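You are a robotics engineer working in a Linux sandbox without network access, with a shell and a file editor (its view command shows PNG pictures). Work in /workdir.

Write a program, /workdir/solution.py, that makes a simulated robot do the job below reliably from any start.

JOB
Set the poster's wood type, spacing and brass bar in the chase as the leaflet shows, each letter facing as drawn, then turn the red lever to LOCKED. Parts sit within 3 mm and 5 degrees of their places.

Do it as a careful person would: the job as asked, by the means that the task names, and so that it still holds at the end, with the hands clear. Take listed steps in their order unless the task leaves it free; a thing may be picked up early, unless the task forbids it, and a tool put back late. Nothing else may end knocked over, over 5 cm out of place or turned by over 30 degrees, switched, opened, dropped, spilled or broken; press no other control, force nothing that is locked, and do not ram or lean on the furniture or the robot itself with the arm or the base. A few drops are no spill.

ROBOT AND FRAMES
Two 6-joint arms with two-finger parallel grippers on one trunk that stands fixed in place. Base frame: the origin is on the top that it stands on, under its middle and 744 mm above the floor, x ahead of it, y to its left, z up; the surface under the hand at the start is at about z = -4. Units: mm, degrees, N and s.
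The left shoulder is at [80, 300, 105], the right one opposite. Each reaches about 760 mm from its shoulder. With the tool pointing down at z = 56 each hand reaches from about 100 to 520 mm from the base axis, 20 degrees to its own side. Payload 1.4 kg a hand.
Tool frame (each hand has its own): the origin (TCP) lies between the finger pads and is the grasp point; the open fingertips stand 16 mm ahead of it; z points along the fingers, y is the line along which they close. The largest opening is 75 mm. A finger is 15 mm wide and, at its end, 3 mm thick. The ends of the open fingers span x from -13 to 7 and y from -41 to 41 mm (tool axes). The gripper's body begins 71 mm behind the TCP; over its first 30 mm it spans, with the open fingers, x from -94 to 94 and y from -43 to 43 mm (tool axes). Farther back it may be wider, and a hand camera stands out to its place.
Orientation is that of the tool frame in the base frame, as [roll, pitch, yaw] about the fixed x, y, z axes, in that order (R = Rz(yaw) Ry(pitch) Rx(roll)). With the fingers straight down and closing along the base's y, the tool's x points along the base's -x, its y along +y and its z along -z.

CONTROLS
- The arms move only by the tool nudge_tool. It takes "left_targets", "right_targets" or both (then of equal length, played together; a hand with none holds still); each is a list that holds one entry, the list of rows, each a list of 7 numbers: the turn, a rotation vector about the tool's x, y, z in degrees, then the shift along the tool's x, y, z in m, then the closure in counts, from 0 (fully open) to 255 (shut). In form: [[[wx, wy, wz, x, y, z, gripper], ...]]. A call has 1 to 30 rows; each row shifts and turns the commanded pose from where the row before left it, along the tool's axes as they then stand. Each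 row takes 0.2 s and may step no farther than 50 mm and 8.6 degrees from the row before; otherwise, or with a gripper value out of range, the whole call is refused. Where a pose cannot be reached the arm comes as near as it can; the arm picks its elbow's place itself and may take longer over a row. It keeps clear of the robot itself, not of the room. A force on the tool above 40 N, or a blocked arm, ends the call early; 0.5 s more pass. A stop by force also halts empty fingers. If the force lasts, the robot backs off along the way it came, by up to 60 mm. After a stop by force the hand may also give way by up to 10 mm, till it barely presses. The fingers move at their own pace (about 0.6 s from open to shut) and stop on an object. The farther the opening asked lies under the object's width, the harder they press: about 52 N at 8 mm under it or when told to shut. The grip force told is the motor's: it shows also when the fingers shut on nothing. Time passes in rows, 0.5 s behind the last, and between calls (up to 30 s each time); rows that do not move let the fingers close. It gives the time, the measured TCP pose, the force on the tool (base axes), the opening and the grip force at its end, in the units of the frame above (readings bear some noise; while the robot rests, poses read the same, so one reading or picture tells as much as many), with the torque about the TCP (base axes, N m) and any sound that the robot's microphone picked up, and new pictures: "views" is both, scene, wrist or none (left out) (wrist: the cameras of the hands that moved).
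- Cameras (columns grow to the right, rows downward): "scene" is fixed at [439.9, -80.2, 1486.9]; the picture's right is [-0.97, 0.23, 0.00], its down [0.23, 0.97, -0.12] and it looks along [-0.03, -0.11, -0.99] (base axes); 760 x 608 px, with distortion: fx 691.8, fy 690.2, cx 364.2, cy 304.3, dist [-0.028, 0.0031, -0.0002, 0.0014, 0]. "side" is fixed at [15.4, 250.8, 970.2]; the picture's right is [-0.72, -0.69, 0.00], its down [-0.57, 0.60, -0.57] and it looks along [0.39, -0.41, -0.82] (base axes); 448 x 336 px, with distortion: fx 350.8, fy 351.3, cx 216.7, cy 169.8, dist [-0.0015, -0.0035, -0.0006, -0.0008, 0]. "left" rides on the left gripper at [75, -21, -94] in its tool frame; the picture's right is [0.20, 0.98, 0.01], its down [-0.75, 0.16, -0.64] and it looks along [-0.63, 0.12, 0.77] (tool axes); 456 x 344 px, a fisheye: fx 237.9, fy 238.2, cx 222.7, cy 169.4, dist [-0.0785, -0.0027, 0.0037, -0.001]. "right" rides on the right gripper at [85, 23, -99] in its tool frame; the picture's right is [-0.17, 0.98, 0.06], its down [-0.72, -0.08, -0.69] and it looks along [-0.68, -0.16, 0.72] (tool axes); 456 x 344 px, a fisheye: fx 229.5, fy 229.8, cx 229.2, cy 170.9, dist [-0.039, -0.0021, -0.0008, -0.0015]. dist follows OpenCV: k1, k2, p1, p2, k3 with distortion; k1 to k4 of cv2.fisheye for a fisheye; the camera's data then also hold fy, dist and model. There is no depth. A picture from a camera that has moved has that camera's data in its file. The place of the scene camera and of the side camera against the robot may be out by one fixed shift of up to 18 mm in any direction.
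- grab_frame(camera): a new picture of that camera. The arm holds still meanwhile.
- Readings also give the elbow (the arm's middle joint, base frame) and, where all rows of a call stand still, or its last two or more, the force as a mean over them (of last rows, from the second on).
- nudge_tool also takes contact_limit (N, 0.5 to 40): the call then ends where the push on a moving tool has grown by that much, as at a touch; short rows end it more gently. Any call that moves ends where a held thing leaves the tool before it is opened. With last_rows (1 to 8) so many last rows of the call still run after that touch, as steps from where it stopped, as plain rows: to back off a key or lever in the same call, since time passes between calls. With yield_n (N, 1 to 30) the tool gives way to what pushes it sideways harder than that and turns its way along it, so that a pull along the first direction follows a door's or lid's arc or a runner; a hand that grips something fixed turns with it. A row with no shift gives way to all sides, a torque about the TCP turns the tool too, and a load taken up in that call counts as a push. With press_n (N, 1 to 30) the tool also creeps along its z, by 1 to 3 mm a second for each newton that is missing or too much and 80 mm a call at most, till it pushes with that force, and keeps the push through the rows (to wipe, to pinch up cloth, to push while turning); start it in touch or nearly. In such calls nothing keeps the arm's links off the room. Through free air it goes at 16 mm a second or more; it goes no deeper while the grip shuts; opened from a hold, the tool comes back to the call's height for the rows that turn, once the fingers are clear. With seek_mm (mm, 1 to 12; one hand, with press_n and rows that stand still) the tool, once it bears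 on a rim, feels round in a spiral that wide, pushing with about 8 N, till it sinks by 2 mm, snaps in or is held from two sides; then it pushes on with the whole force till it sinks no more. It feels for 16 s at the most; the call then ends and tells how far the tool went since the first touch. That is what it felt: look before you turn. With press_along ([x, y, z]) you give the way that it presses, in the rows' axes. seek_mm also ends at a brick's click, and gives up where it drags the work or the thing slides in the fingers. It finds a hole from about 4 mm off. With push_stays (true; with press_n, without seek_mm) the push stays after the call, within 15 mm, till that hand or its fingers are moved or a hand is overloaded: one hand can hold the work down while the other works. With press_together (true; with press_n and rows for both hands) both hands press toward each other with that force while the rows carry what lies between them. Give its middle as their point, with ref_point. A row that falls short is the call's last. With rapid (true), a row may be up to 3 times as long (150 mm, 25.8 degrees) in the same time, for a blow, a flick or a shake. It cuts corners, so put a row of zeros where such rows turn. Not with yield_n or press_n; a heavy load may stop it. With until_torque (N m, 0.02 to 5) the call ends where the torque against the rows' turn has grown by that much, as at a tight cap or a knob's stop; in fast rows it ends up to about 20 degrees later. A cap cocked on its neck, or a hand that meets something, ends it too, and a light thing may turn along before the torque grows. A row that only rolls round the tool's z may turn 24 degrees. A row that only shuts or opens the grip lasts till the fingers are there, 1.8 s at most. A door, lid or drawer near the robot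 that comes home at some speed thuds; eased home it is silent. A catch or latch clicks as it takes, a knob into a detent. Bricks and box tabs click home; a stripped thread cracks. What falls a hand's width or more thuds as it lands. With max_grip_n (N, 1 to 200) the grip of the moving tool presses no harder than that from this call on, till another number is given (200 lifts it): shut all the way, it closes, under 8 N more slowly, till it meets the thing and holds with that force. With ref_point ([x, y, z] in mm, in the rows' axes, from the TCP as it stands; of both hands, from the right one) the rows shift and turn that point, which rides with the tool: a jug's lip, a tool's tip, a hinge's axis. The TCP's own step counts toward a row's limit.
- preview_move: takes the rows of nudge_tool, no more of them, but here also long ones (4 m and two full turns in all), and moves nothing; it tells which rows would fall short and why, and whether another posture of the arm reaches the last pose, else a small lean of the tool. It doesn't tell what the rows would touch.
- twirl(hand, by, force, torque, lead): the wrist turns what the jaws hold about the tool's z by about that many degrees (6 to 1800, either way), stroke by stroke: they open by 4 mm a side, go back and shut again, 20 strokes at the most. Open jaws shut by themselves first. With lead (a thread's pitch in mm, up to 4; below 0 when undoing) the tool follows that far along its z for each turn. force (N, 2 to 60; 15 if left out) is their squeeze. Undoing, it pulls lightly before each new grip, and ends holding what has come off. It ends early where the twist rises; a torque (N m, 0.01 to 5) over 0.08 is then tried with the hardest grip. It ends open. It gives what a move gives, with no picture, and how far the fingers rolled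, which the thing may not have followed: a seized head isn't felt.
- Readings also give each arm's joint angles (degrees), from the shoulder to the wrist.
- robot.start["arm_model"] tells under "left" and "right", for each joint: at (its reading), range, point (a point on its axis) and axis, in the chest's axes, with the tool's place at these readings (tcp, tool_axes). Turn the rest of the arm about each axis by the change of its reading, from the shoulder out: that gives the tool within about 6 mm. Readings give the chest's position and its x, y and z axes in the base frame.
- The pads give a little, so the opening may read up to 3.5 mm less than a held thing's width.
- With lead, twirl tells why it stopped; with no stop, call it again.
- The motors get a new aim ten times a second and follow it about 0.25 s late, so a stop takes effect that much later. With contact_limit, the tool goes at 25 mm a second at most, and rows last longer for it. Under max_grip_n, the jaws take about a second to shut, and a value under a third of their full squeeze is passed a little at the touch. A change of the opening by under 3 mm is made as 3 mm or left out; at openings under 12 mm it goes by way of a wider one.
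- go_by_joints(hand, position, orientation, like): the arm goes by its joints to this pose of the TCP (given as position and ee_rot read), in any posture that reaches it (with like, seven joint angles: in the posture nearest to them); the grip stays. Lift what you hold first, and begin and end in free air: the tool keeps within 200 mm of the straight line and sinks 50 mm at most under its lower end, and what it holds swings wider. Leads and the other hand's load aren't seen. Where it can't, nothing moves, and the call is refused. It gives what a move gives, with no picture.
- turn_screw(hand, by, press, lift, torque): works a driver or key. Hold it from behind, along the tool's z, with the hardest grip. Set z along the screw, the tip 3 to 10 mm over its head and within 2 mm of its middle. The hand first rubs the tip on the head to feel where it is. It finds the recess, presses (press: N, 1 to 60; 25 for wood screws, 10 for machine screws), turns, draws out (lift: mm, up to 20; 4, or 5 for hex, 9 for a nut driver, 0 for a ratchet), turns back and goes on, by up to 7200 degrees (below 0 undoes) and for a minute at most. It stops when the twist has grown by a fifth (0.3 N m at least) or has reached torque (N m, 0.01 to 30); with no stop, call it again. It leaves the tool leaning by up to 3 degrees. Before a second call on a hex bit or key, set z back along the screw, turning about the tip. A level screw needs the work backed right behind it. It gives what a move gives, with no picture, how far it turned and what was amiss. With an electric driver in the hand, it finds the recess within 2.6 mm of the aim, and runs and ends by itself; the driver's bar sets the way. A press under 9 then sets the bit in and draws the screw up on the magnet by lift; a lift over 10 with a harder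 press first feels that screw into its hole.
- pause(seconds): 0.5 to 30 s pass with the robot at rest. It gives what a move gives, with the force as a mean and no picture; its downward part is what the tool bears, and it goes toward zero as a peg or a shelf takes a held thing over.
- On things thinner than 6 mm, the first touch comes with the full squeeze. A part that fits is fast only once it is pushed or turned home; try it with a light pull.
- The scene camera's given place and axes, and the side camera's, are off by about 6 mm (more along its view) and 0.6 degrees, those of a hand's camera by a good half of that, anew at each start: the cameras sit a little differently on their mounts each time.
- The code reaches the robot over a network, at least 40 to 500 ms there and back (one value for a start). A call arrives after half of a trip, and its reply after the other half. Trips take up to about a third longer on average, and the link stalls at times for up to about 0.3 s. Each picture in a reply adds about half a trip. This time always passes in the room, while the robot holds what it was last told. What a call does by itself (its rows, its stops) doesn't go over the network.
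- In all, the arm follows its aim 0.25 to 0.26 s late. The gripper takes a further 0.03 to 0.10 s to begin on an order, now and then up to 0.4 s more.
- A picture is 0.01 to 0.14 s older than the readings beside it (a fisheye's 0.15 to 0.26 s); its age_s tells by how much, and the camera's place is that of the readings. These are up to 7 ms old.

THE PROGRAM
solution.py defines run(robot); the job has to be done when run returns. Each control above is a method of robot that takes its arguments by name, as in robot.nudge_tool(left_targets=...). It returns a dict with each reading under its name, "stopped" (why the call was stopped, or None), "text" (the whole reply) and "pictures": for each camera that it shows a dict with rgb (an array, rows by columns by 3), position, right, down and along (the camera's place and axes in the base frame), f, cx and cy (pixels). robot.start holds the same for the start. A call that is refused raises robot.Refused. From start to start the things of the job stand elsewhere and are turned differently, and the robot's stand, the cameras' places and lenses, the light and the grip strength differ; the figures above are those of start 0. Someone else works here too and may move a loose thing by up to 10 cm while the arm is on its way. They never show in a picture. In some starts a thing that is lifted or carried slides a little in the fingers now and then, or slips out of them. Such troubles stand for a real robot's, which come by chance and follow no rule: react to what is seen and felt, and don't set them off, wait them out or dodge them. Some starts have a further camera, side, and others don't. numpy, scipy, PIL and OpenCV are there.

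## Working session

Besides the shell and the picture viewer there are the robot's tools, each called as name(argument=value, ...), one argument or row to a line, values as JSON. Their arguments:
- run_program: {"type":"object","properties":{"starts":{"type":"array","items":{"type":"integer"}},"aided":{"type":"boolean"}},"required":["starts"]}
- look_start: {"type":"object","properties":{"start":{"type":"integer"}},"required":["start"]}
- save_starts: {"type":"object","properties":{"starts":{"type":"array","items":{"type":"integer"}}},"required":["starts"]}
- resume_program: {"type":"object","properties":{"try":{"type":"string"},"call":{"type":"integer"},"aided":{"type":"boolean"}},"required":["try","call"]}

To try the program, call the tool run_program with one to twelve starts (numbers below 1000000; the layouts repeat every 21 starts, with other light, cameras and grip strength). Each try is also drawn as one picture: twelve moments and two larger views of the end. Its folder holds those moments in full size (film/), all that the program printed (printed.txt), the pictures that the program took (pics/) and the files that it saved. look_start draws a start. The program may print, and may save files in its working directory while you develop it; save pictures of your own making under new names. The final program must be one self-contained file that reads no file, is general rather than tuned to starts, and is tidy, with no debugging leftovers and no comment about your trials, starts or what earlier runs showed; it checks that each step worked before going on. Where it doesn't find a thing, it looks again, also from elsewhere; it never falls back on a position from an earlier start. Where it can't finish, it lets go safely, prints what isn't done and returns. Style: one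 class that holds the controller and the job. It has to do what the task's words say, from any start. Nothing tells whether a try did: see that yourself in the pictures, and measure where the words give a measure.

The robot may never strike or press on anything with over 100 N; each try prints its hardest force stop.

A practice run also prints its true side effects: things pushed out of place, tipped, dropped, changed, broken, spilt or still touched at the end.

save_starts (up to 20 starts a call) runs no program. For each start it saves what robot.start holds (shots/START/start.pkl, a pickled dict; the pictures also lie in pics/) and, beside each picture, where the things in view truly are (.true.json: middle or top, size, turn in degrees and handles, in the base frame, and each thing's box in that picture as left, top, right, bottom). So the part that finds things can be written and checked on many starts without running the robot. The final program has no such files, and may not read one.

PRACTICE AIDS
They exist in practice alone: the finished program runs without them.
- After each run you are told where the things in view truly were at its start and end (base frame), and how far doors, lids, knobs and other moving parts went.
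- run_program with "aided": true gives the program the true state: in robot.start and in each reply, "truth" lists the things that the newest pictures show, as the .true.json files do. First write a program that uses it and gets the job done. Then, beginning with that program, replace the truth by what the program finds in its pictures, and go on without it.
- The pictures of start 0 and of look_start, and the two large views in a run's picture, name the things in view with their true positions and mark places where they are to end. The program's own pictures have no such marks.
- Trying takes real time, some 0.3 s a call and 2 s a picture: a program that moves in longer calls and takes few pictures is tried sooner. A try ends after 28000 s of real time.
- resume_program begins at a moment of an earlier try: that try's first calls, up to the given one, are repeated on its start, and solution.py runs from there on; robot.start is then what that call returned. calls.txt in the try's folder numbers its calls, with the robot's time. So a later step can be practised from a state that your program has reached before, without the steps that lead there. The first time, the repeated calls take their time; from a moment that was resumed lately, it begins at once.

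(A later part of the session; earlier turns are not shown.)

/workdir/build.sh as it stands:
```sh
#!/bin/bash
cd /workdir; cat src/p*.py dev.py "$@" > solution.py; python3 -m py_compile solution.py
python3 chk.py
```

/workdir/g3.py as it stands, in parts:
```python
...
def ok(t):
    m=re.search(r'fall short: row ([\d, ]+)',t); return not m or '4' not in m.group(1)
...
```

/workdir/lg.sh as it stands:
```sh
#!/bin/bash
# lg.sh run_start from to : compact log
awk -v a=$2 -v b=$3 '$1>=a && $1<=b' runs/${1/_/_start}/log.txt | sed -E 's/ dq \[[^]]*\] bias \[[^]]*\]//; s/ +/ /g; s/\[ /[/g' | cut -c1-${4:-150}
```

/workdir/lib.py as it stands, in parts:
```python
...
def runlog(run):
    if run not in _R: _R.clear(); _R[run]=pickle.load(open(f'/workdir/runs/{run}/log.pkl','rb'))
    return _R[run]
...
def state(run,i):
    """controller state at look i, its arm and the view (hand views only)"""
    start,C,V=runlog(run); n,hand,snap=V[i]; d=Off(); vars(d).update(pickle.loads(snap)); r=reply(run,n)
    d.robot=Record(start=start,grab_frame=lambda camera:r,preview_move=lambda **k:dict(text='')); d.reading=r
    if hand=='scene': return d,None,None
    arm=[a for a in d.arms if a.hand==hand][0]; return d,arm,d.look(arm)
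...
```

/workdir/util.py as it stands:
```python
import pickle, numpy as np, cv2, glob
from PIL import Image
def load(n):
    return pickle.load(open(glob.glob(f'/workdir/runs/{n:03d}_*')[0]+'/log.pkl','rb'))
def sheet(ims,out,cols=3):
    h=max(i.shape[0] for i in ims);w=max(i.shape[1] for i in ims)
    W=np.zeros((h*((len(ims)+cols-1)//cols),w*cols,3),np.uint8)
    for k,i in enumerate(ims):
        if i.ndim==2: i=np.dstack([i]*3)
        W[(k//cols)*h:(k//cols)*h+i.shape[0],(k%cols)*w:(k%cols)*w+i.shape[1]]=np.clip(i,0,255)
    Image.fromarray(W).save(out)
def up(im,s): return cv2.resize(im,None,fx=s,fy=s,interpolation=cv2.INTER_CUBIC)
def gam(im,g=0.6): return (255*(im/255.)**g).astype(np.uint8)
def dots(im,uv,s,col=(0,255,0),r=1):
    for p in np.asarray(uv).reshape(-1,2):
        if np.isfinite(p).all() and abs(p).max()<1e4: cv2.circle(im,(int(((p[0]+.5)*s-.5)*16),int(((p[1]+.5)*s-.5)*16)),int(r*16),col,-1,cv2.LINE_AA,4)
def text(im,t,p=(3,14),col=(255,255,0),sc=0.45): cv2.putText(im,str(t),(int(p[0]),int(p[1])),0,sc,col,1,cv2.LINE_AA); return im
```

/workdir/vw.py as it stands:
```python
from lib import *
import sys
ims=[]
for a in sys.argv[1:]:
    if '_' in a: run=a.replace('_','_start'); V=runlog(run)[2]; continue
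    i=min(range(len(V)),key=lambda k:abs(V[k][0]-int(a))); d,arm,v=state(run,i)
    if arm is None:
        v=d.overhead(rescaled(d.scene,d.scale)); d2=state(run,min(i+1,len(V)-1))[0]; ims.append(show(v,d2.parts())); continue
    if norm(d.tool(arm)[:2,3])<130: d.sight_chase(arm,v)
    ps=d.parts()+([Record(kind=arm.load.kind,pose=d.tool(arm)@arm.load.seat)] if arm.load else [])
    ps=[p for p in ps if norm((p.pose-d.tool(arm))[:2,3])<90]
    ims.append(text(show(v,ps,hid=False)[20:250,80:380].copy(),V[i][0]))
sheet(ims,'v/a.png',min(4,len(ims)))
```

run_program(
  starts=[3],
)

```text
start 3: the program ran to its end; ended at 61 s after 504 calls; force stops 0; side effects: none; picture: runs/018_start3/film.png
truly, at the start (base frame, mm): poster letter p middle [327.0, 50.0, 10.0], turned -123.0 degrees; poster letter r middle [245.0, -391.0, 10.0], turned -173.0 degrees; poster letter i middle [347.0, -24.0, 10.0], turned 101.0 degrees; poster letter n middle [394.0, -682.0, 10.0], turned 35.0 degrees; poster letter t middle [314.0, 172.0, 10.0], turned -19.0 degrees; narrow spacing block middle [86.0, -495.0, 5.0], turned -48.0 degrees; reglet strip middle [227.0, -16.0, 5.0], turned 102.0 degrees; poster letter f middle [160.0, -150.0, 10.0], turned -73.0 degrees; poster letter a middle [384.0, -592.0, 10.0], turned -46.0 degrees; poster letter i middle [203.0, -554.0, 10.0], turned -33.0 degrees; poster letter r middle [343.0, -496.0, 10.0], turned -100.0 degrees; wide spacing block middle [431.0, 43.0, 5.0], turned 160.0 degrees; reglet strip middle [447.0, -494.0, 5.0], turned 90.0 degrees; poster letter m middle [378.0, -389.0, 10.0], turned -119.0 degrees; poster letter a middle [410.0, 137.0, 10.0], turned -151.0 degrees; poster letter y middle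 [103.0, 57.0, 10.0], turned 163.0 degrees
truly, at the end (base frame, mm): poster letter p middle [327.0, 50.0, 10.0], turned -123.0 degrees; poster letter r middle [245.0, -391.0, 10.0], turned -173.0 degrees; poster letter i middle [347.0, -24.0, 10.0], turned 101.0 degrees; poster letter n middle [394.0, -682.0, 10.0], turned 35.0 degrees; poster letter t middle [314.0, 172.0, 10.0], turned -19.0 degrees; narrow spacing block middle [86.0, -495.0, 5.0], turned -48.0 degrees; reglet strip middle [227.0, -16.0, 5.0], turned 102.0 degrees; poster letter f middle [160.0, -150.0, 10.0], turned -73.0 degrees; poster letter a middle [384.0, -592.0, 10.0], turned -46.0 degrees; poster letter i middle [203.0, -554.0, 10.0], turned -33.0 degrees; poster letter r middle [343.0, -496.0, 10.0], turned -100.0 degrees; wide spacing block middle [431.0, 43.0, 5.0], turned 160.0 degrees; reglet strip middle [447.0, -494.0, 5.0], turned 90.0 degrees; poster letter m middle [378.0, -389.0, 10.0], turned -119.0 degrees; poster letter a middle [410.0, 137.0, 10.0], turned -151.0 degrees; poster letter y middle [103.0, 57.0, 10.0], turned 163.0 degrees
```

```bash
cd /workdir && python3 - <<'EOF'
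from g3 import *
A=pickle.load(open('runs/017_start3/map.pkl','rb')); B=pickle.load(open('runs/018_start3/map.pkl','rb'))
print(np.allclose(A[499][1],B[499][1]),collections.Counter((ok(a[-1]),ok(b[-1])) for a,b in zip(A,B)))
EOF
```

```text
True Counter({(False, False): 326, (True, True): 108, (False, True): 66})
```

```bash
cd /workdir && ./lg.sh 015_5 800 990 170 | grep -v "edges" | awk '!/ mv / || ($1>=905 && $1<=914) || ($1>=933 && $1<=938)' | cut -c1-170 | head -70; ./lg.sh 015_8 745 760 170
```

```text
857 PLAN A (-78.5 390.5 6.0 y-168.9 t1.0) ('left', 1, 0, 0, '0.0', array([0.5 , 0. , 14.99]), '(-75.0 150.0 6.0 y150.0 t0.0)') 14.9s t 1445.0
860 look 81 left
860 refit A [-0.73 -6.04 0.5 ] [-2.34 -0.95 0.74] mis 0.09 hue 0.13 shown 1.00 ok
860 take_in 4 gone new
860 INSPECT A (-78.5 390.5 6.0 y-168.2 t0.0) fix [0.44 -6.07 -0.43]
868 look 82 left
868 LOAD A [-0.18 0.24 -0.33] [-1.98 -0.32 -0.48] mis 0.04 hue 0.06 shown 0.88 ok w -1.0
870 DOWN A [0.62 -0.21 -1.49] [-0.19 -0.31 -0.02]
873 PLAN A (-75.5 151.1 6.0 y149.9 t0.0) ('right', 2, 0, 0, '0.0', array([0.5 , 0. , 14.99]), False) 0.5s t 1522.0
880 look 83 right
880 refit A [0.07 -0.49 1.74] [-0.47 -0.93 -1.09] mis 0.03 hue 0.04 shown 1.00 ok
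880 take_in 4 gone new
880 INSPECT A (-75.4 151.5 6.0 y148.8 t0.0) fix [0.63 1.55 1.13]
890 look 84 right
890 LOAD A [-1.07 0.34 -0.53] [-0.02 -1.58 -0.04] mis 0.05 hue 0.08 shown 0.90 ok w -0.8
895 DOWN A [1.47 -1.43 3.05] [-0.01 -0.38 0.12]
899 look 85 right
899 refit A [-1.17 2.16 -0.22] [0.2 -0.39 -0.6 ] mis 0.08 hue 0.06 shown 0.96 ok
899 PLAN M (-53.5 -15.4 11.3 y-134.4 t0.5) ('right', 2, 0, 36, '10.3', array([-1.12, 0. , 24.79]), False) 1.4s t 1578.8
902 look 86 right
902 refit M [-16.39 10.01 -12.23] [-0.41 0.77 10.27] mis 0.51 hue 0.54 shown 0.82 BAD
902 take_in 3 gone new
902 INSPECT Y (-27.1 -8.0 11.3 y-13.4 t0.0) fix [-0.1 0.48 9.79]
902 TROUBLE the M does not lie as it seemed to
903 PLAN M (-34.7 -286.7 6.0 y39.7 t0.6) ('right', 0, 0, 0, '0.9', array([6.5 , 0. , 14.99]), False) 0.1s t 1587.8
905 mv r 12 (-29.4 -281.8 60.8 y39.7 t0.8) [0.3 0.88 -2.22] e112 w 57.1 [-1.5, -0.1, -0.9] 
906 mv r 2 T (-30.2 -282.4 60.9 y39.6 t0.8) [-0.78 -0.62 0.1 ] e112 w 57.1 [-2.2, 1.0, -1.1] 
906 look 87 right
906 refit M [-2.35 -1.2 -1.34] [-1.3 3.57 -0.57] mis 0.03 hue 0.06 shown 1.00 ok
906 take_in 3 gone new
906 INSPECT M (-34.7 -286.7 6.0 y39.1 t0.0) fix [1.04 2.41 1.37]
907 mv r 3 (-30.3 -282.2 37.3 y39.2 t0.4) [-0.61 0.39 -1.65] e116 w 57.1 [0.6, 0.8, 1.0] 
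908 mv r 3 (-30.3 -282.4 21.2 y39.2 t0.3) [-0.4 1.14 0.26] e118 w 57.1 [-0.1, -0.6, 1.2] 
909 mv r 3 T (-30.3 -282.8 20.7 y38.8 t0.3) [-0.05 -0.4 -0.49] e118 w 40.3 [-1.9, 0.3, 1.4] 
910 mv r 6 (-29.4 -282.8 69.5 y38.5 t0.2) [0.94 -0.14 1.34] e110 w 40.3 [-0.3, 0.9, -1.4] 
912 mv r 22 (-25.0 -125.3 66.8 y-89.9 t0.4) [1.56 -1.03 -1.25] e116 w 40.3 [2.0, -0.4, 0.6] 
913 mv r 2 T (-26.2 -125.5 65.7 y-90.0 t0.5) [-1.25 -0.28 -1.11] e117 w 40.3 [0.6, -0.9, 0.0] 
913 look 88 right
913 LOAD M [-0.12 -0.4 0.7 ] [-0.32 2.43 0.17] mis 0.03 hue 0.07 shown 0.92 ok w -0.8
913 TROUBLE the M has slid too far in the fingers
914 mv r 1 T (-26.1 -125.1 65.7 y-90.0 t0.2) [-0.06 -0.49 0.11] e117 w 40.3 [-0.3, -0.8, -1.2] 
917 look 89 right
917 LOAD M [0.37 -0.4 0.18] [-0.22 2.26 0.39] mis 0.03 hue 0.06 shown 0.92 ok w -0.8
919 DOWN M [-0.2 -0.43 -1.75] [0.02 0.2 -0.08]
922 PLAN M (-1.1 -175.4 6.0 y-0.1 t0.0) ('right', 0, 0, -10, '1.0', array([-0.46, 0. , 15.43]), False) 0.5s t 1623.5
925 look 90 right
925 refit M [-1.27 -0.34 -1.51] [-0.19 3. -0.19] mis 0.02 hue 0.05 shown 1.00 ok
925 take_in 3 gone new
925 INSPECT M (-1.1 -175.4 6.0 y-0.3 t0.0) fix [1.27 0.34 1.51]
932 look 91 right
932 LOAD M [0.08 -0.43 0.19] [-0. 3.37 -0.09] mis 0.03 hue 0.07 shown 0.90 ok w -0.8
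933 mv r 8 (-25.9 -61.0 58.3 y-90.3 t10.2) [0.15 -1.45 -0.09] e119 w 40.3 [-0.5, -1.6, 0.6] 
934 mv r 1 (-26.6 -59.3 58.6 y-90.1 t10.2) [0.05 -0.72 0.2 ] e119 w 40.3 [-0.3, -1.2, -1.8] 
935 mv r 3 (-27.3 -59.2 40.3 y-90.1 t10.2) [-0.68 -0.63 0.19] e122 w 40.3 [0.6, 0.3, 1.2] 
936 mv r 4 T (-28.0 -50.2 41.3 y-89.6 t11.2) [0.45 -7.74 -3.57] e121 w 40.3 [-1.1, -4.8, 0.2] 
937 mv r 10 T (-27.9 -49.8 38.7 y-89.2 t12.3) [0.32 -3.57 15.95] e123 w 40.3 [-0.2, -6.4, 15.7] 
937 TROUBLE the M does not go down
938 mv r 1 T (-27.5 -50.3 39.8 y-89.0 t12.4) [0.34 -0.42 1.1 ] e122 w 40.3 [-1.8, -2.0, 1.7] 
942 look 92 right
942 LOAD M [0.36 -0.38 -0.17] [0.03 3.64 0.05] mis 0.03 hue 0.05 shown 0.90 ok w -0.8
944 DOWN M [0.16 0.08 -1.9 ] [0.05 -0.2 0.02]
947 PLAN M (-0.3 -175.0 6.0 y0.0 t0.0) ('right', 0, 0, -10, '1.0', array([-0.46, 0. , 15.43]), False) 0.5s t 1668.8
950 look 93 right
950 refit M [0.2 -0.75 -1.91] [-0.66 3.17 -0.51] mis 0.03 hue 0.06 shown 1.00 ok
950 take_in 3 gone new
950 INSPECT M (-0.3 -175.0 6.0 y-0.4 t0.0) fix [-0.17 0.74 1.87]
957 look 94 right
957 LOAD M [0.1 -0.54 0.44] [0.11 3.28 -0.17] mis 0.03 hue 0.07 shown 0.92 ok w -0.8
963 TROUBLE the M does not go down
968 look 95 right
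745 mv r 2 T (95.2 -354.8 56.7 y124.5 t1.2) [-0. 0.1 0. ] e104 w 28.2 [-0.4, -0.7, 0.6] 
745 look 77 right
745 refit bar [0.28 -0.29 -3.35] [-0.18 1.14 -0.2 ] mis 0.06 hue 0.04 shown 1.00 ok
745 take_in 1 gone new
745 INSPECT bar (82.9 -336.0 1.8 y124.8 t0.0) fix [-0.03 -0.36 3.35]
746 mv r 4 (96.4 -353.3 34.2 y124.9 t0.3) [1.23 0.36 0.39] e109 w 28.2 [0.9, -1.2, 1.0] 
747 mv r 3 (95.0 -354.2 15.0 y124.8 t0.2) [-0.19 -0.54 -0.76] e112 w 28.2 [0.3, 0.0, 0.8] 
748 mv r 3 T (96.1 -353.7 14.5 y124.9 t0.2) [1.11 0.52 -0.54] e112 w 11.6 [-0.1, 0.1, 0.6] 
749 mv r 6 (96.0 -353.0 62.9 y125.1 t0.3) [-0.04 0.71 1.26] e105 w 11.6 [0.5, 0.1, -2.4] 
751 mv r 18 (-73.0 10.3 59.5 y90.2 t6.7) [2.36 -0.49 0.63] e48 w 11.6 [-2.3, -5.2, -4.1] 
752 mv r 2 T (-74.0 10.8 59.3 y90.3 t6.7) [-0.97 0.45 -0.22] e48 w 11.6 [-0.4, -2.7, -2.0] 
752 look 78 right
752 edges chase_edges 126 0.98 [-0.73 -0.25 0.18] [-0.05 0.06 -0.09]
752 LOAD bar [1.01 -0.11 -0.16] [0.03 -6.65 -0.03] mis 0.30 hue 0.20 shown 0.62 ok w -0.2
753 mv r 6 (-47.3 -19.6 47.1 y90.2 t12.9) [-0.28 -1.13 -1.3 ] e72 w 11.6 [2.2, 5.4, -0.5] 
754 mv r 1 (-46.0 -20.6 47.2 y90.0 t13.0) [-0.67 -1.36 -1.3 ] e72 w 11.6 [1.5, 4.0, -1.3] 
755 mv r 3 (-45.4 -19.1 27.3 y90.1 t13.7) [-1.09 0.67 0.11] e77 w 11.6 [1.2, 0.8, -2.1] 
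756 mv r 3 T (-44.8 -20.5 28.2 y90.0 t14.3) [-1.56 12.77 4.71] e78 w 11.6 [0.0, 5.5, 0.8] 
757 mv r 8 T (-43.2 -19.8 22.1 y89.8 t8.2) [-1.06 8.9 10.27] e69 w 11.6 [-1.6, -2.3, -0.2] 
757 TROUBLE the bar does not go down
758 mv r 1 T (-43.8 -18.8 23.2 y89.8 t8.4) [-0.64 1.07 1.13] e68 w 11.6 [0.6, 0.7, -1.5] 
759 mv r 5 (-44.2 -18.9 57.4 y89.9 t8.3) [0.62 -0.57 -3.49] e61 w 11.6 [-1.3, -3.1, -3.3] 
```

```bash
cd /workdir && ./lg.sh 015_5 690 857 150 | grep -E "PLAN|DOWN|take_in|refit|LOAD" | cut -c1-140 | tail -32; ./lg.sh 015_5 968 1000 150 | grep -E "PLAN|DOWN|LOAD| T " | tail -9; python3 vw.py 015_5 790 899 932 995 015_8 752
```

```text
711 PLAN 9 (-187.9 -11.9 6.0 y42.7 t0.8) ('right', 0, 0, 0, '0.0', array([0.5 , 0. , 14.99]), '(25.0 150.0 6.0 y-60.0 t0.0)') 41.2s t 1220.1
714 refit 9 [-2.46 0.16 -3.02] [-0.98 4.16 -1.75] mis 0.04 hue 0.06 shown 1.00 ok
714 take_in 7 gone new
721 LOAD 9 [-0.63 -0.34 1.05] [-0.17 1.82 -0.17] mis 0.05 hue 0.06 shown 0.88 ok w -0.8
723 DOWN 9 [-0.48 -0.24 -2.79] [0.16 0.04 0.13]
726 PLAN 9 (24.5 150.1 6.0 y-60.0 t0.0) ('left', 0, 0, 0, '0.0', array([0.5 , 0. , 14.99]), False) 0.4s t 1311.4
732 refit 9 [-1.12 1.06 -1.07] [0.2 2.38 0.65] mis 0.05 hue 0.09 shown 1.00 ok
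732 take_in 7 gone new
739 LOAD 9 [1.34 0.73 -1.24] [0.11 2.78 0.04] mis 0.14 hue 0.14 shown 0.89 ok w -0.8
744 DOWN 9 [0.77 2.17 -3.3 ] [0.36 -0.33 0.02]
748 refit 9 [-0.93 -0.39 -1.67] [0.53 2.45 0.3 ] mis 0.08 hue 0.08 shown 0.79 ok
748 PLAN narrow (-50.7 156.7 1.9 y111.6 t0.0) ('left', 2, 0, 0, '0.0', array([0.5 , 0. , 13.91]), False) 0.3s t 1361.0
751 refit narrow [2.99 -0.21 0.69] [-0.48 1.08 0.83] mis 0.08 hue 0.40 shown 1.00 ok
751 take_in 6 gone new
758 LOAD narrow [-0.1 -0.09 -1.21] [0.17 -2.66 -0.25] mis 0.70 hue 0.79 shown 0.87 BAD w -0.8
763 DOWN narrow [0.06 -0.07 0.35] [-0.06 -0.05 -0.04]
767 refit narrow [-0.16 -0.61 -1.48] [-0.76 0.08 -0.52] mis 0.09 hue 0.16 shown 0.93 ok
774 PLAN Y (-252.2 211.0 6.0 y-154.5 t0.4) ('left', 0, 0, 10, '1.0', array([1.56, 0. , 15.99]), False) 5.6s t 1401.4
778 refit Y [1.3 -4.36 0.95] [-1.3 -0.39 -0.43] mis 0.03 hue 0.04 shown 1.00 ok
778 take_in 5 gone new
785 LOAD Y [0.39 -0.04 -0.97] [0.1 0.74 -0.24] mis 0.07 hue 0.06 shown 0.90 ok w -0.8
791 DOWN Y [-1.12 0.72 -0.08] [0.28 0.12 0.13]
795 refit Y [0.27 -2.93 0.46] [-0.3 -0.16 -1.62] mis 0.05 hue 0.05 shown 0.74 ok
857 PLAN A (-78.5 390.5 6.0 y-168.9 t1.0) ('left', 1, 0, 0, '0.0', array([0.5 , 0. , 14.99]), '(-75.0 150.0 6.0 y150.0 t0.0)') 14.9s t 1445.
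983 mv r 2 T (-27.0 -119.7 68.4 y-89.6 t10.1) [0.36 -0.34 -0.09] e119 w 40.3 [1.4, 0.5, -0.4] 
983 LOAD M [-0.1 -0.47 0.06] [-0.01 3.23 -0.18] mis 0.04 hue 0.07 shown 0.91 ok w -0.8
988 mv r 4 T (-27.5 -53.4 41.7 y-90.0 t11.0) [0.38 -8.53 -4.04] e121 w 40.3 [-0.9, -4.9, -0.2] 
989 mv r 10 T (-28.1 -54.7 22.8 y-90.1 t10.3) [-0.67 -5.7 -0.89] e124 w 40.3 [-0.1, -0.3, 2.4] 
989 DOWN M [0.62 -1.6 -2.49] [-0.69 -0.04 -0.08]
990 mv r 1 T (-28.1 -54.9 23.0 y-90.1 t10.3) [0.15 -0.41 0.21] e124 w 40.3 [0.7, 0.0, 1.2] 
991 mv r 3 T (-28.3 -55.0 22.6 y-90.1 t10.3) [0.2 -0.83 -0.18] e124 w 49.3 [0.7, 0.6, -0.3] 
993 mv r 2 T (-26.4 -53.9 68.9 y-90.0 t10.4) [0.97 -0.28 1.22] e117 w 75.0 [-0.4, -0.2, -1.0] 
998 mv r 5 T (-38.9 62.0 25.5 y90.5 t1.2) [-15.92 3.16 -0.3 ] e83 w 0.0 [-4.8, -1.8, 0.3] 
```

View /workdir/v/a.png

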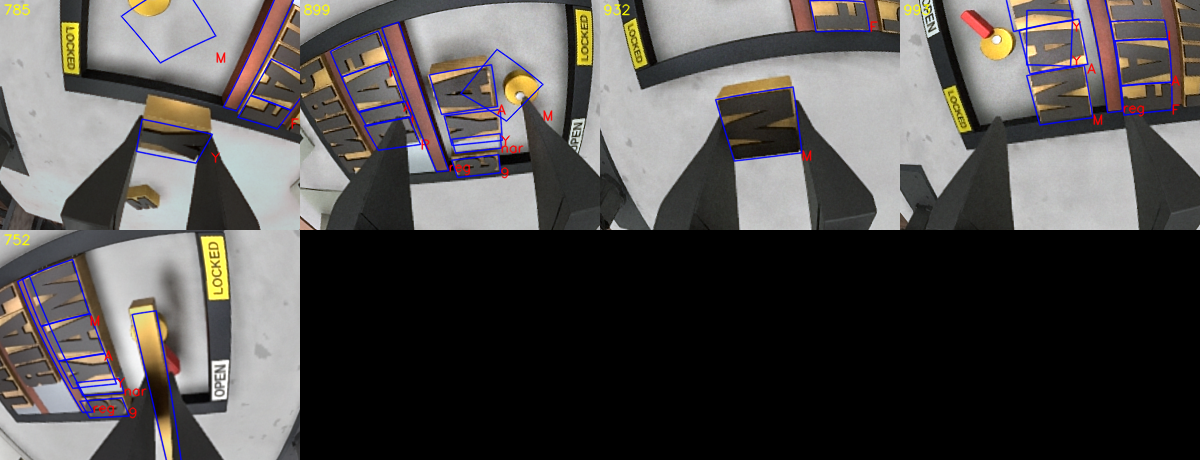

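```bash
cd /workdir && ./lg.sh 015_5 885 990 170 | grep -E "edges|^(89[1-5]|95[89]|96[0-3]|98[4-9]) "; python3 - <<'EOF'
from lib import *
C=runlog('015_start5')[1]
for n in (935,936,937,961,962,963,987,988,989): print(n,C[n-1][2]['right_position'],C[n-1][2]['right_ee_rot'],C[n-1][2]['right_moment'])
V=runlog('015_start5')[2]; ims=[]
for n in (795,899,902,994):
    i=min(range(len(V)),key=lambda k:abs(V[k][0]-n)); d,arm,v=state('015_start5',i); ims.append(up(gam(v.rgb)[30:230,130:330],2))
sheet(ims,'v/a.png',4)
EOF
```

```text
890 edges chase_edges 104 0.87 [1.49 7.04 -2.74] [1.29 -0.29 -0.27]
891 mv r 14 (-29.3 -17.9 60.4 y90.0 t0.4) [-1.73 0.81 0.45] e97 w 40.3 [-2.3, -1.1, -0.8] 
892 mv r 1 (-27.3 -18.9 60.4 y90.0 t0.4) [-0.65 0.93 0.36] e97 w 40.3 [-1.6, -1.4, -0.1] 
893 mv r 4 (-27.2 -19.2 30.3 y89.9 t0.1) [-0.56 0.58 0.75] e101 w 40.3 [-0.3, 0.6, -0.1] 
894 mv r 3 T (-27.8 -15.8 30.1 y89.7 t0.7) [0.02 -11.22 -0.31] e100 w 40.3 [-1.8, -4.8, -0.8] 
895 mv r 4 T (-28.1 -16.2 29.1 y90.1 t0.5) [-0.43 -7.13 6.63] e101 w 40.3 [0.7, -1.0, 3.3] 
895 DOWN A [1.47 -1.43 3.05] [-0.01 -0.38 0.12]
899 edges chase_edges 153 1.00 [-2.43 -5.18 3.11] [-1.25 0.4 0.35]
902 edges chase_edges 123 0.92 [1.22 4. -0.18] [0.65 -0.16 -0.86]
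913 edges chase_edges 93 1.00 [-0.63 -0.43 -0.38] [0.08 0.32 0.27]
925 edges chase_edges 55 0.85 [1.57 -0.32 -0.18] [0.08 0.37 -0.53]
932 edges chase_edges 105 1.00 [-1.01 -0.89 -0.12] [0.12 0.4 0.09]
950 edges chase_edges 54 0.83 [1.88 0.01 -0.78] [0.22 0.37 -0.55]
957 edges chase_edges 105 1.00 [-1.46 -0.93 -0.02] [0.08 0.51 0.08]
958 mv r 8 (-26.3 -62.6 58.9 y-90.2 t10.1) [-0.16 -1.46 -2.44] e118 w 40.3 [-1.9, -1.5, -0.2] 
959 mv r 1 (-24.7 -59.8 62.7 y-90.2 t10.4) [1.91 0.48 1.36] e118 w 40.3 [1.7, -0.9, -0.4] 
960 mv r 3 (-28.2 -61.2 41.8 y-89.9 t10.1) [-1.57 -0.89 -1.27] e122 w 40.3 [0.4, -1.0, 0.1] 
961 mv r 1 (-27.0 -60.7 42.7 y-90.1 t10.2) [-0.33 -0.51 -0.36] e121 w 40.3 [-0.6, -0.5, -0.5] 
962 mv r 4 T (-27.3 -52.2 44.2 y-89.6 t11.2) [1.12 -7.99 -3.58] e121 w 40.3 [-1.6, -5.2, -0.1] 
963 mv r 10 T (-27.8 -51.6 41.2 y-89.3 t12.3) [0.36 -3.6 15.51] e122 w 40.3 [0.1, -7.7, 15.2] 
963 TROUBLE the M does not go down
976 edges chase_edges 54 0.87 [1.53 -0.01 -0.61] [0.15 0.33 -0.45]
983 edges chase_edges 105 1.00 [-0.9 -0.82 -0.18] [0.08 0.39 0.12]
984 mv r 8 (-26.9 -63.2 57.8 y-90.2 t10.4) [-1.01 -1.88 -1.51] e119 w 40.3 [-2.3, -1.0, -1.7] 
985 mv r 1 (-26.5 -60.7 59.7 y-90.2 t10.4) [0.11 -0.54 0.39] e119 w 40.3 [-0.2, -1.0, -1.2] 
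986 mv r 3 (-28.3 -60.6 40.1 y-90.2 t10.1) [-1.61 -0.47 -0.92] e122 w 40.3 [0.8, 0.2, 0.5] 
987 mv r 1 (-27.2 -60.4 40.0 y-90.2 t10.2) [-0.07 -1.05 -0.99] e122 w 40.3 [-2.6, -0.5, -0.6] 
988 mv r 4 T (-27.5 -53.4 41.7 y-90.0 t11.0) [0.38 -8.53 -4.04] e121 w 40.3 [-0.9, -4.9, -0.2] 
989 mv r 10 T (-28.1 -54.7 22.8 y-90.1 t10.3) [-0.67 -5.7 -0.89] e124 w 40.3 [-0.1, -0.3, 2.4] 
989 DOWN M [0.62 -1.6 -2.49] [-0.69 -0.04 -0.08]
935 [296.5, -109.9, 48.2] [-178.3, -11.5, 95.8] [-0.01, 0.03, 0.0]
936 [294.8, -101.0, 49.4] [-178.2, -12.6, 96.3] [0.02, 0.03, 0.08]
937 [295.8, -101.7, 46.8] [-178.8, -13.7, 96.5] [0.08, -0.05, 0.09]
961 [297.3, -111.4, 50.7] [-178.5, -11.6, 95.8] [0.02, 0.01, -0.01]
962 [296.0, -102.9, 52.4] [-178.2, -12.6, 96.2] [0.0, -0.02, 0.1]
963 [296.3, -103.4, 49.4] [-178.8, -13.7, 96.3] [0.06, -0.01, 0.14]
987 [297.2, -111.7, 47.8] [-178.6, -11.6, 95.6] [-0.03, 0.0, 0.01]
988 [295.5, -104.0, 49.7] [-178.0, -12.4, 95.9] [-0.01, -0.02, 0.08]
989 [295.0, -105.1, 30.6] [-178.0, -11.7, 95.8] [-0.09, 0.04, -0.02]
```

View /workdir/v/a.png

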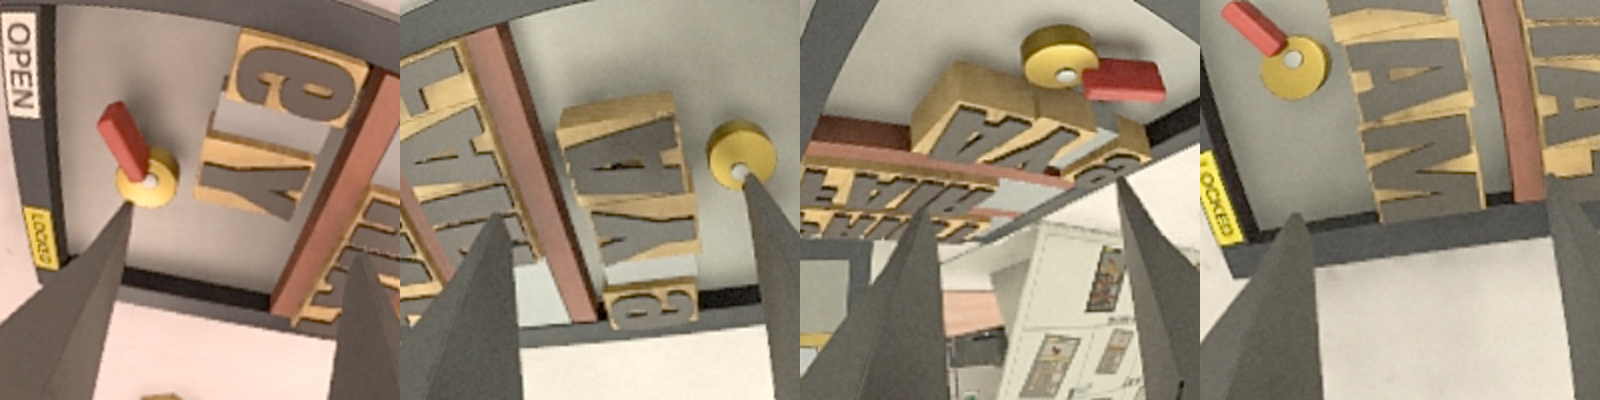

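```bash
cd /workdir && ./build.sh && wc -l src/*.py && cat src/p0_head.py
```

```text
find_parts undefined {'DEBUG'}
turn_lever undefined {'say'}
work undefined {'say'}
   98 src/p0_head.py
  199 src/p1_geometry.py
  127 src/p2_edges.py
   28 src/p3_cards.py
  289 src/p4_parts.py
  486 src/p5_class.py
  478 src/p6_job.py
    3 src/p9_tail.py
 1708 total
"""Sets the poster's type, spacing and brass bar in the chase and locks it."""
import contextlib
import functools
import itertools
import re
from types import SimpleNamespace as Record

import cv2
import numpy as np
from numpy.linalg import norm
from scipy.ndimage import gaussian_filter1d, maximum_filter1d
from scipy.optimize import least_squares
from scipy.spatial.transform import Rotation

DEG = np.pi / 180
JOINTS = [0, 1, 3, 4, 5, 6]
WRIST = (-44, 0, -170)
INNER, WALL, WALL_TOP, WALL_FOOT = np.array([109.05, 72.2]), 16.9, 12.85, -1.3
NORMALS = np.array([[1, 0, 0], [0, 1, 0], [-1, 0, 0], [0, -1, 0.0]])
CORNERS = np.array([[1, -1], [1, 1], [-1, 1], [-1, -1.0]])
EDGE_BIAS = 0.17


# The two cards lean back on stands: width, height and dark patches (middle, height, width, tallness).
CARD_LEAN = 30 * DEG
CARDS = [(430, 310, [(a, b, 44, 58) for a in (-155, -52, 52, 155) for b in (133, 222)]
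          + [(-104, 50, 54, 72), (104, 50, 54, 72), (0, 291, 396, 12)]),
         (254, 317, [(0, 143, 208, 279)])]


# Parts: x along the width, y to the top of the letter, z up.
WIDTH = {'P': 25.5, 'R': 28.3, 'I': 14.1, 'N': 31.1, 'T': 27, 'F': 22.7, 'A': 32.6, 'M': 39.7, 'Y': 29.7, '9': 24.1}
SIZE = {**{letter: (width, 40, 22) for letter, width in WIDTH.items()},
        'narrow': (16.6, 40, 14.1), 'wide': (44.9, 40, 14.1), 'reglet': (142.8, 12, 14.1), 'bar': (142.8, 12, 14.1)}
HALF = {kind: np.array(size) / 2 for kind, size in SIZE.items()}
STRIPS = ('reglet', 'bar')
SPACERS = ('narrow', 'wide')
EITHER_WAY = ('I', 'N') + SPACERS + STRIPS
RELIEF = 2.5
CAP = 19
GLYPH = {
    'I': [[(-6.1, -CAP), (-6.1, CAP), (6.1, CAP), (6.1, -CAP)]],
    'T': [[(-12.4, CAP), (12.4, CAP), (12.4, 11.6), (5.6, 11.6), (5.6, -CAP), (-5.6, -CAP), (-5.6, 11.6),
           (-12.4, 11.6)]],
    'F': [[(10.4, -CAP), (-0.6, -CAP), (-0.6, -2.3), (-9.3, -2.3), (-9.3, 5.3), (-0.6, 5.3), (-0.6, 11.6),
           (-10.4, 11.6), (-10.4, CAP), (10.4, CAP)]],
    'R': [[(13.4, CAP), (13.4, -CAP), (2.3, -CAP), (2.3, -2.8), (-2.3, -3.2), (-2.3, -CAP), (-13.2, -CAP), (-13, -4),
           (-9, 0.5), (-13, 5), (-13, 13), (-10, 17.5), (-4, CAP)],
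          [(-2.3, 4.5), (2.3, 4.5), (2.3, 11.7), (-2.3, 11.7)]],
    'P': [[(12, CAP), (12, -CAP), (1, -CAP), (1, -3.5), (-6, -3), (-11.5, 2), (-12, 12), (-9, 17.5), (-3, CAP)],
          [(-2.5, 4), (1, 4), (1, 11.7), (-2.5, 11.7)]],
    'N': [[(-14.7, -CAP), (-14.7, CAP), (-4.7, CAP), (-4.7, 1), (4.5, CAP), (14.7, CAP), (14.7, -CAP), (4.7, -CAP),
           (4.7, -1), (-4.5, -CAP)]],
    'A': [[(-15.4, -CAP), (-9.3, CAP), (9.3, CAP), (15.4, -CAP), (4.2, -CAP), (3.2, -13), (-3.2, -13), (-4.2, -CAP)],
          [(-2.5, -5.7), (2.5, -5.7), (0, 12)]],
    'M': [[(-19, -CAP), (-19, CAP), (-4, CAP), (0, -1), (4, CAP), (19, CAP), (19, -CAP), (10, -CAP), (10, 6),
           (4, -CAP), (-4, -CAP), (-10, 6), (-10, -CAP)]],
    'Y': [[(-14, CAP), (-3, CAP), (0, 8), (3, CAP), (14, CAP), (5.3, -6), (5.3, -CAP), (-5.3, -CAP), (-5.3, -6)]],
    '9': [[(-11, 11), (-8, 17), (0, CAP), (8, 17), (11, 11), (11, 0), (8, -4.5), (-1.5, -4), (-1.5, -11), (1.5, -11),
           (2, -7.5), (11, -7.5), (10.5, -14), (6, -18.3), (-3, -CAP), (-8.5, -17), (-11, -11)],
          [(-1.7, 2.5), (1.7, 2.5), (1.7, 11.5), (-1.7, 11.5)]],
}

FAMILIES = (tuple(GLYPH), STRIPS, SPACERS)

# Colours are relative to the bare table; TONES turns them into lightness, warmth and tint.
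INK = (0.4, 0.38, 0.36)
COLOUR = {**dict.fromkeys(GLYPH, (1.02, 0.85, 0.6)), 'reglet': (0.76, 0.48, 0.37), 'bar': (1.0, 0.79, 0.37)}
GLEAMS, GLARE = (0.65, 0.9, 1.2, 1.9), 1.15
TONES = np.array([[1 / 3, 1 / 3, 1 / 3], [1.5, 0, -1.5], [1, -2, 1]], np.float32).T
FAINT = np.array([0.04, 0.06, 0.08], np.float32)

# The forme from the far wall to the lever; each line from the robot's right to its left.
FORME = [('P', 'R', 'I', 'N', 'T', 'narrow'), ('reglet',), ('F', 'A', 'I', 'R', 'wide'), ('reglet',),
         ('M', 'A', 'Y', 'narrow', '9'), ('bar',)]
SHORT = 11
BED = 5.2
PIVOT, CAM_TOP, LEVER_TOP, LEVER_WIDTH = np.array([-65.2, 0]), 8.2, 18.3, 6.8
OPEN, LOCKED = 120 * DEG, 240 * DEG

# The hand, in the tool's frame (mm). A finger: z, x of its back edge, its thickness.
FINGER = np.array([(15.5, -3, 2.5), (0, -16, 4.6), (-13, -28, 6.8), (-43, -56, 19.5), (-71, -70, 24)])
FINGER_FRONT = 7.3
PALM = np.array([(-94, y, z) for y in range(-44, 45, 11) for z in (-71, -86, -101)])
PAD = np.array([0.5, 0, 10])
WIDEST = 75
SLACK = np.array([0.18, 0.66, 0.5, 0.35, 0.25, 0.13]) * DEG
BAR_WEIGHT = 2.0
STIFFNESS = np.array([80, 80, 80, 40, 10, 10]) * 1000
TILTS = (0, 10, -10, 20, -20, 28, -28, 36, -33)
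PLAY = 0.17 * DEG
FOLDED = np.array([0, 12, 92, 76, 90, 0]) * DEG
STRETCHED = 30 * DEG
BODY_ZONE = 160
HOVER = 42
MAST_LEAN = 15 * DEG
```

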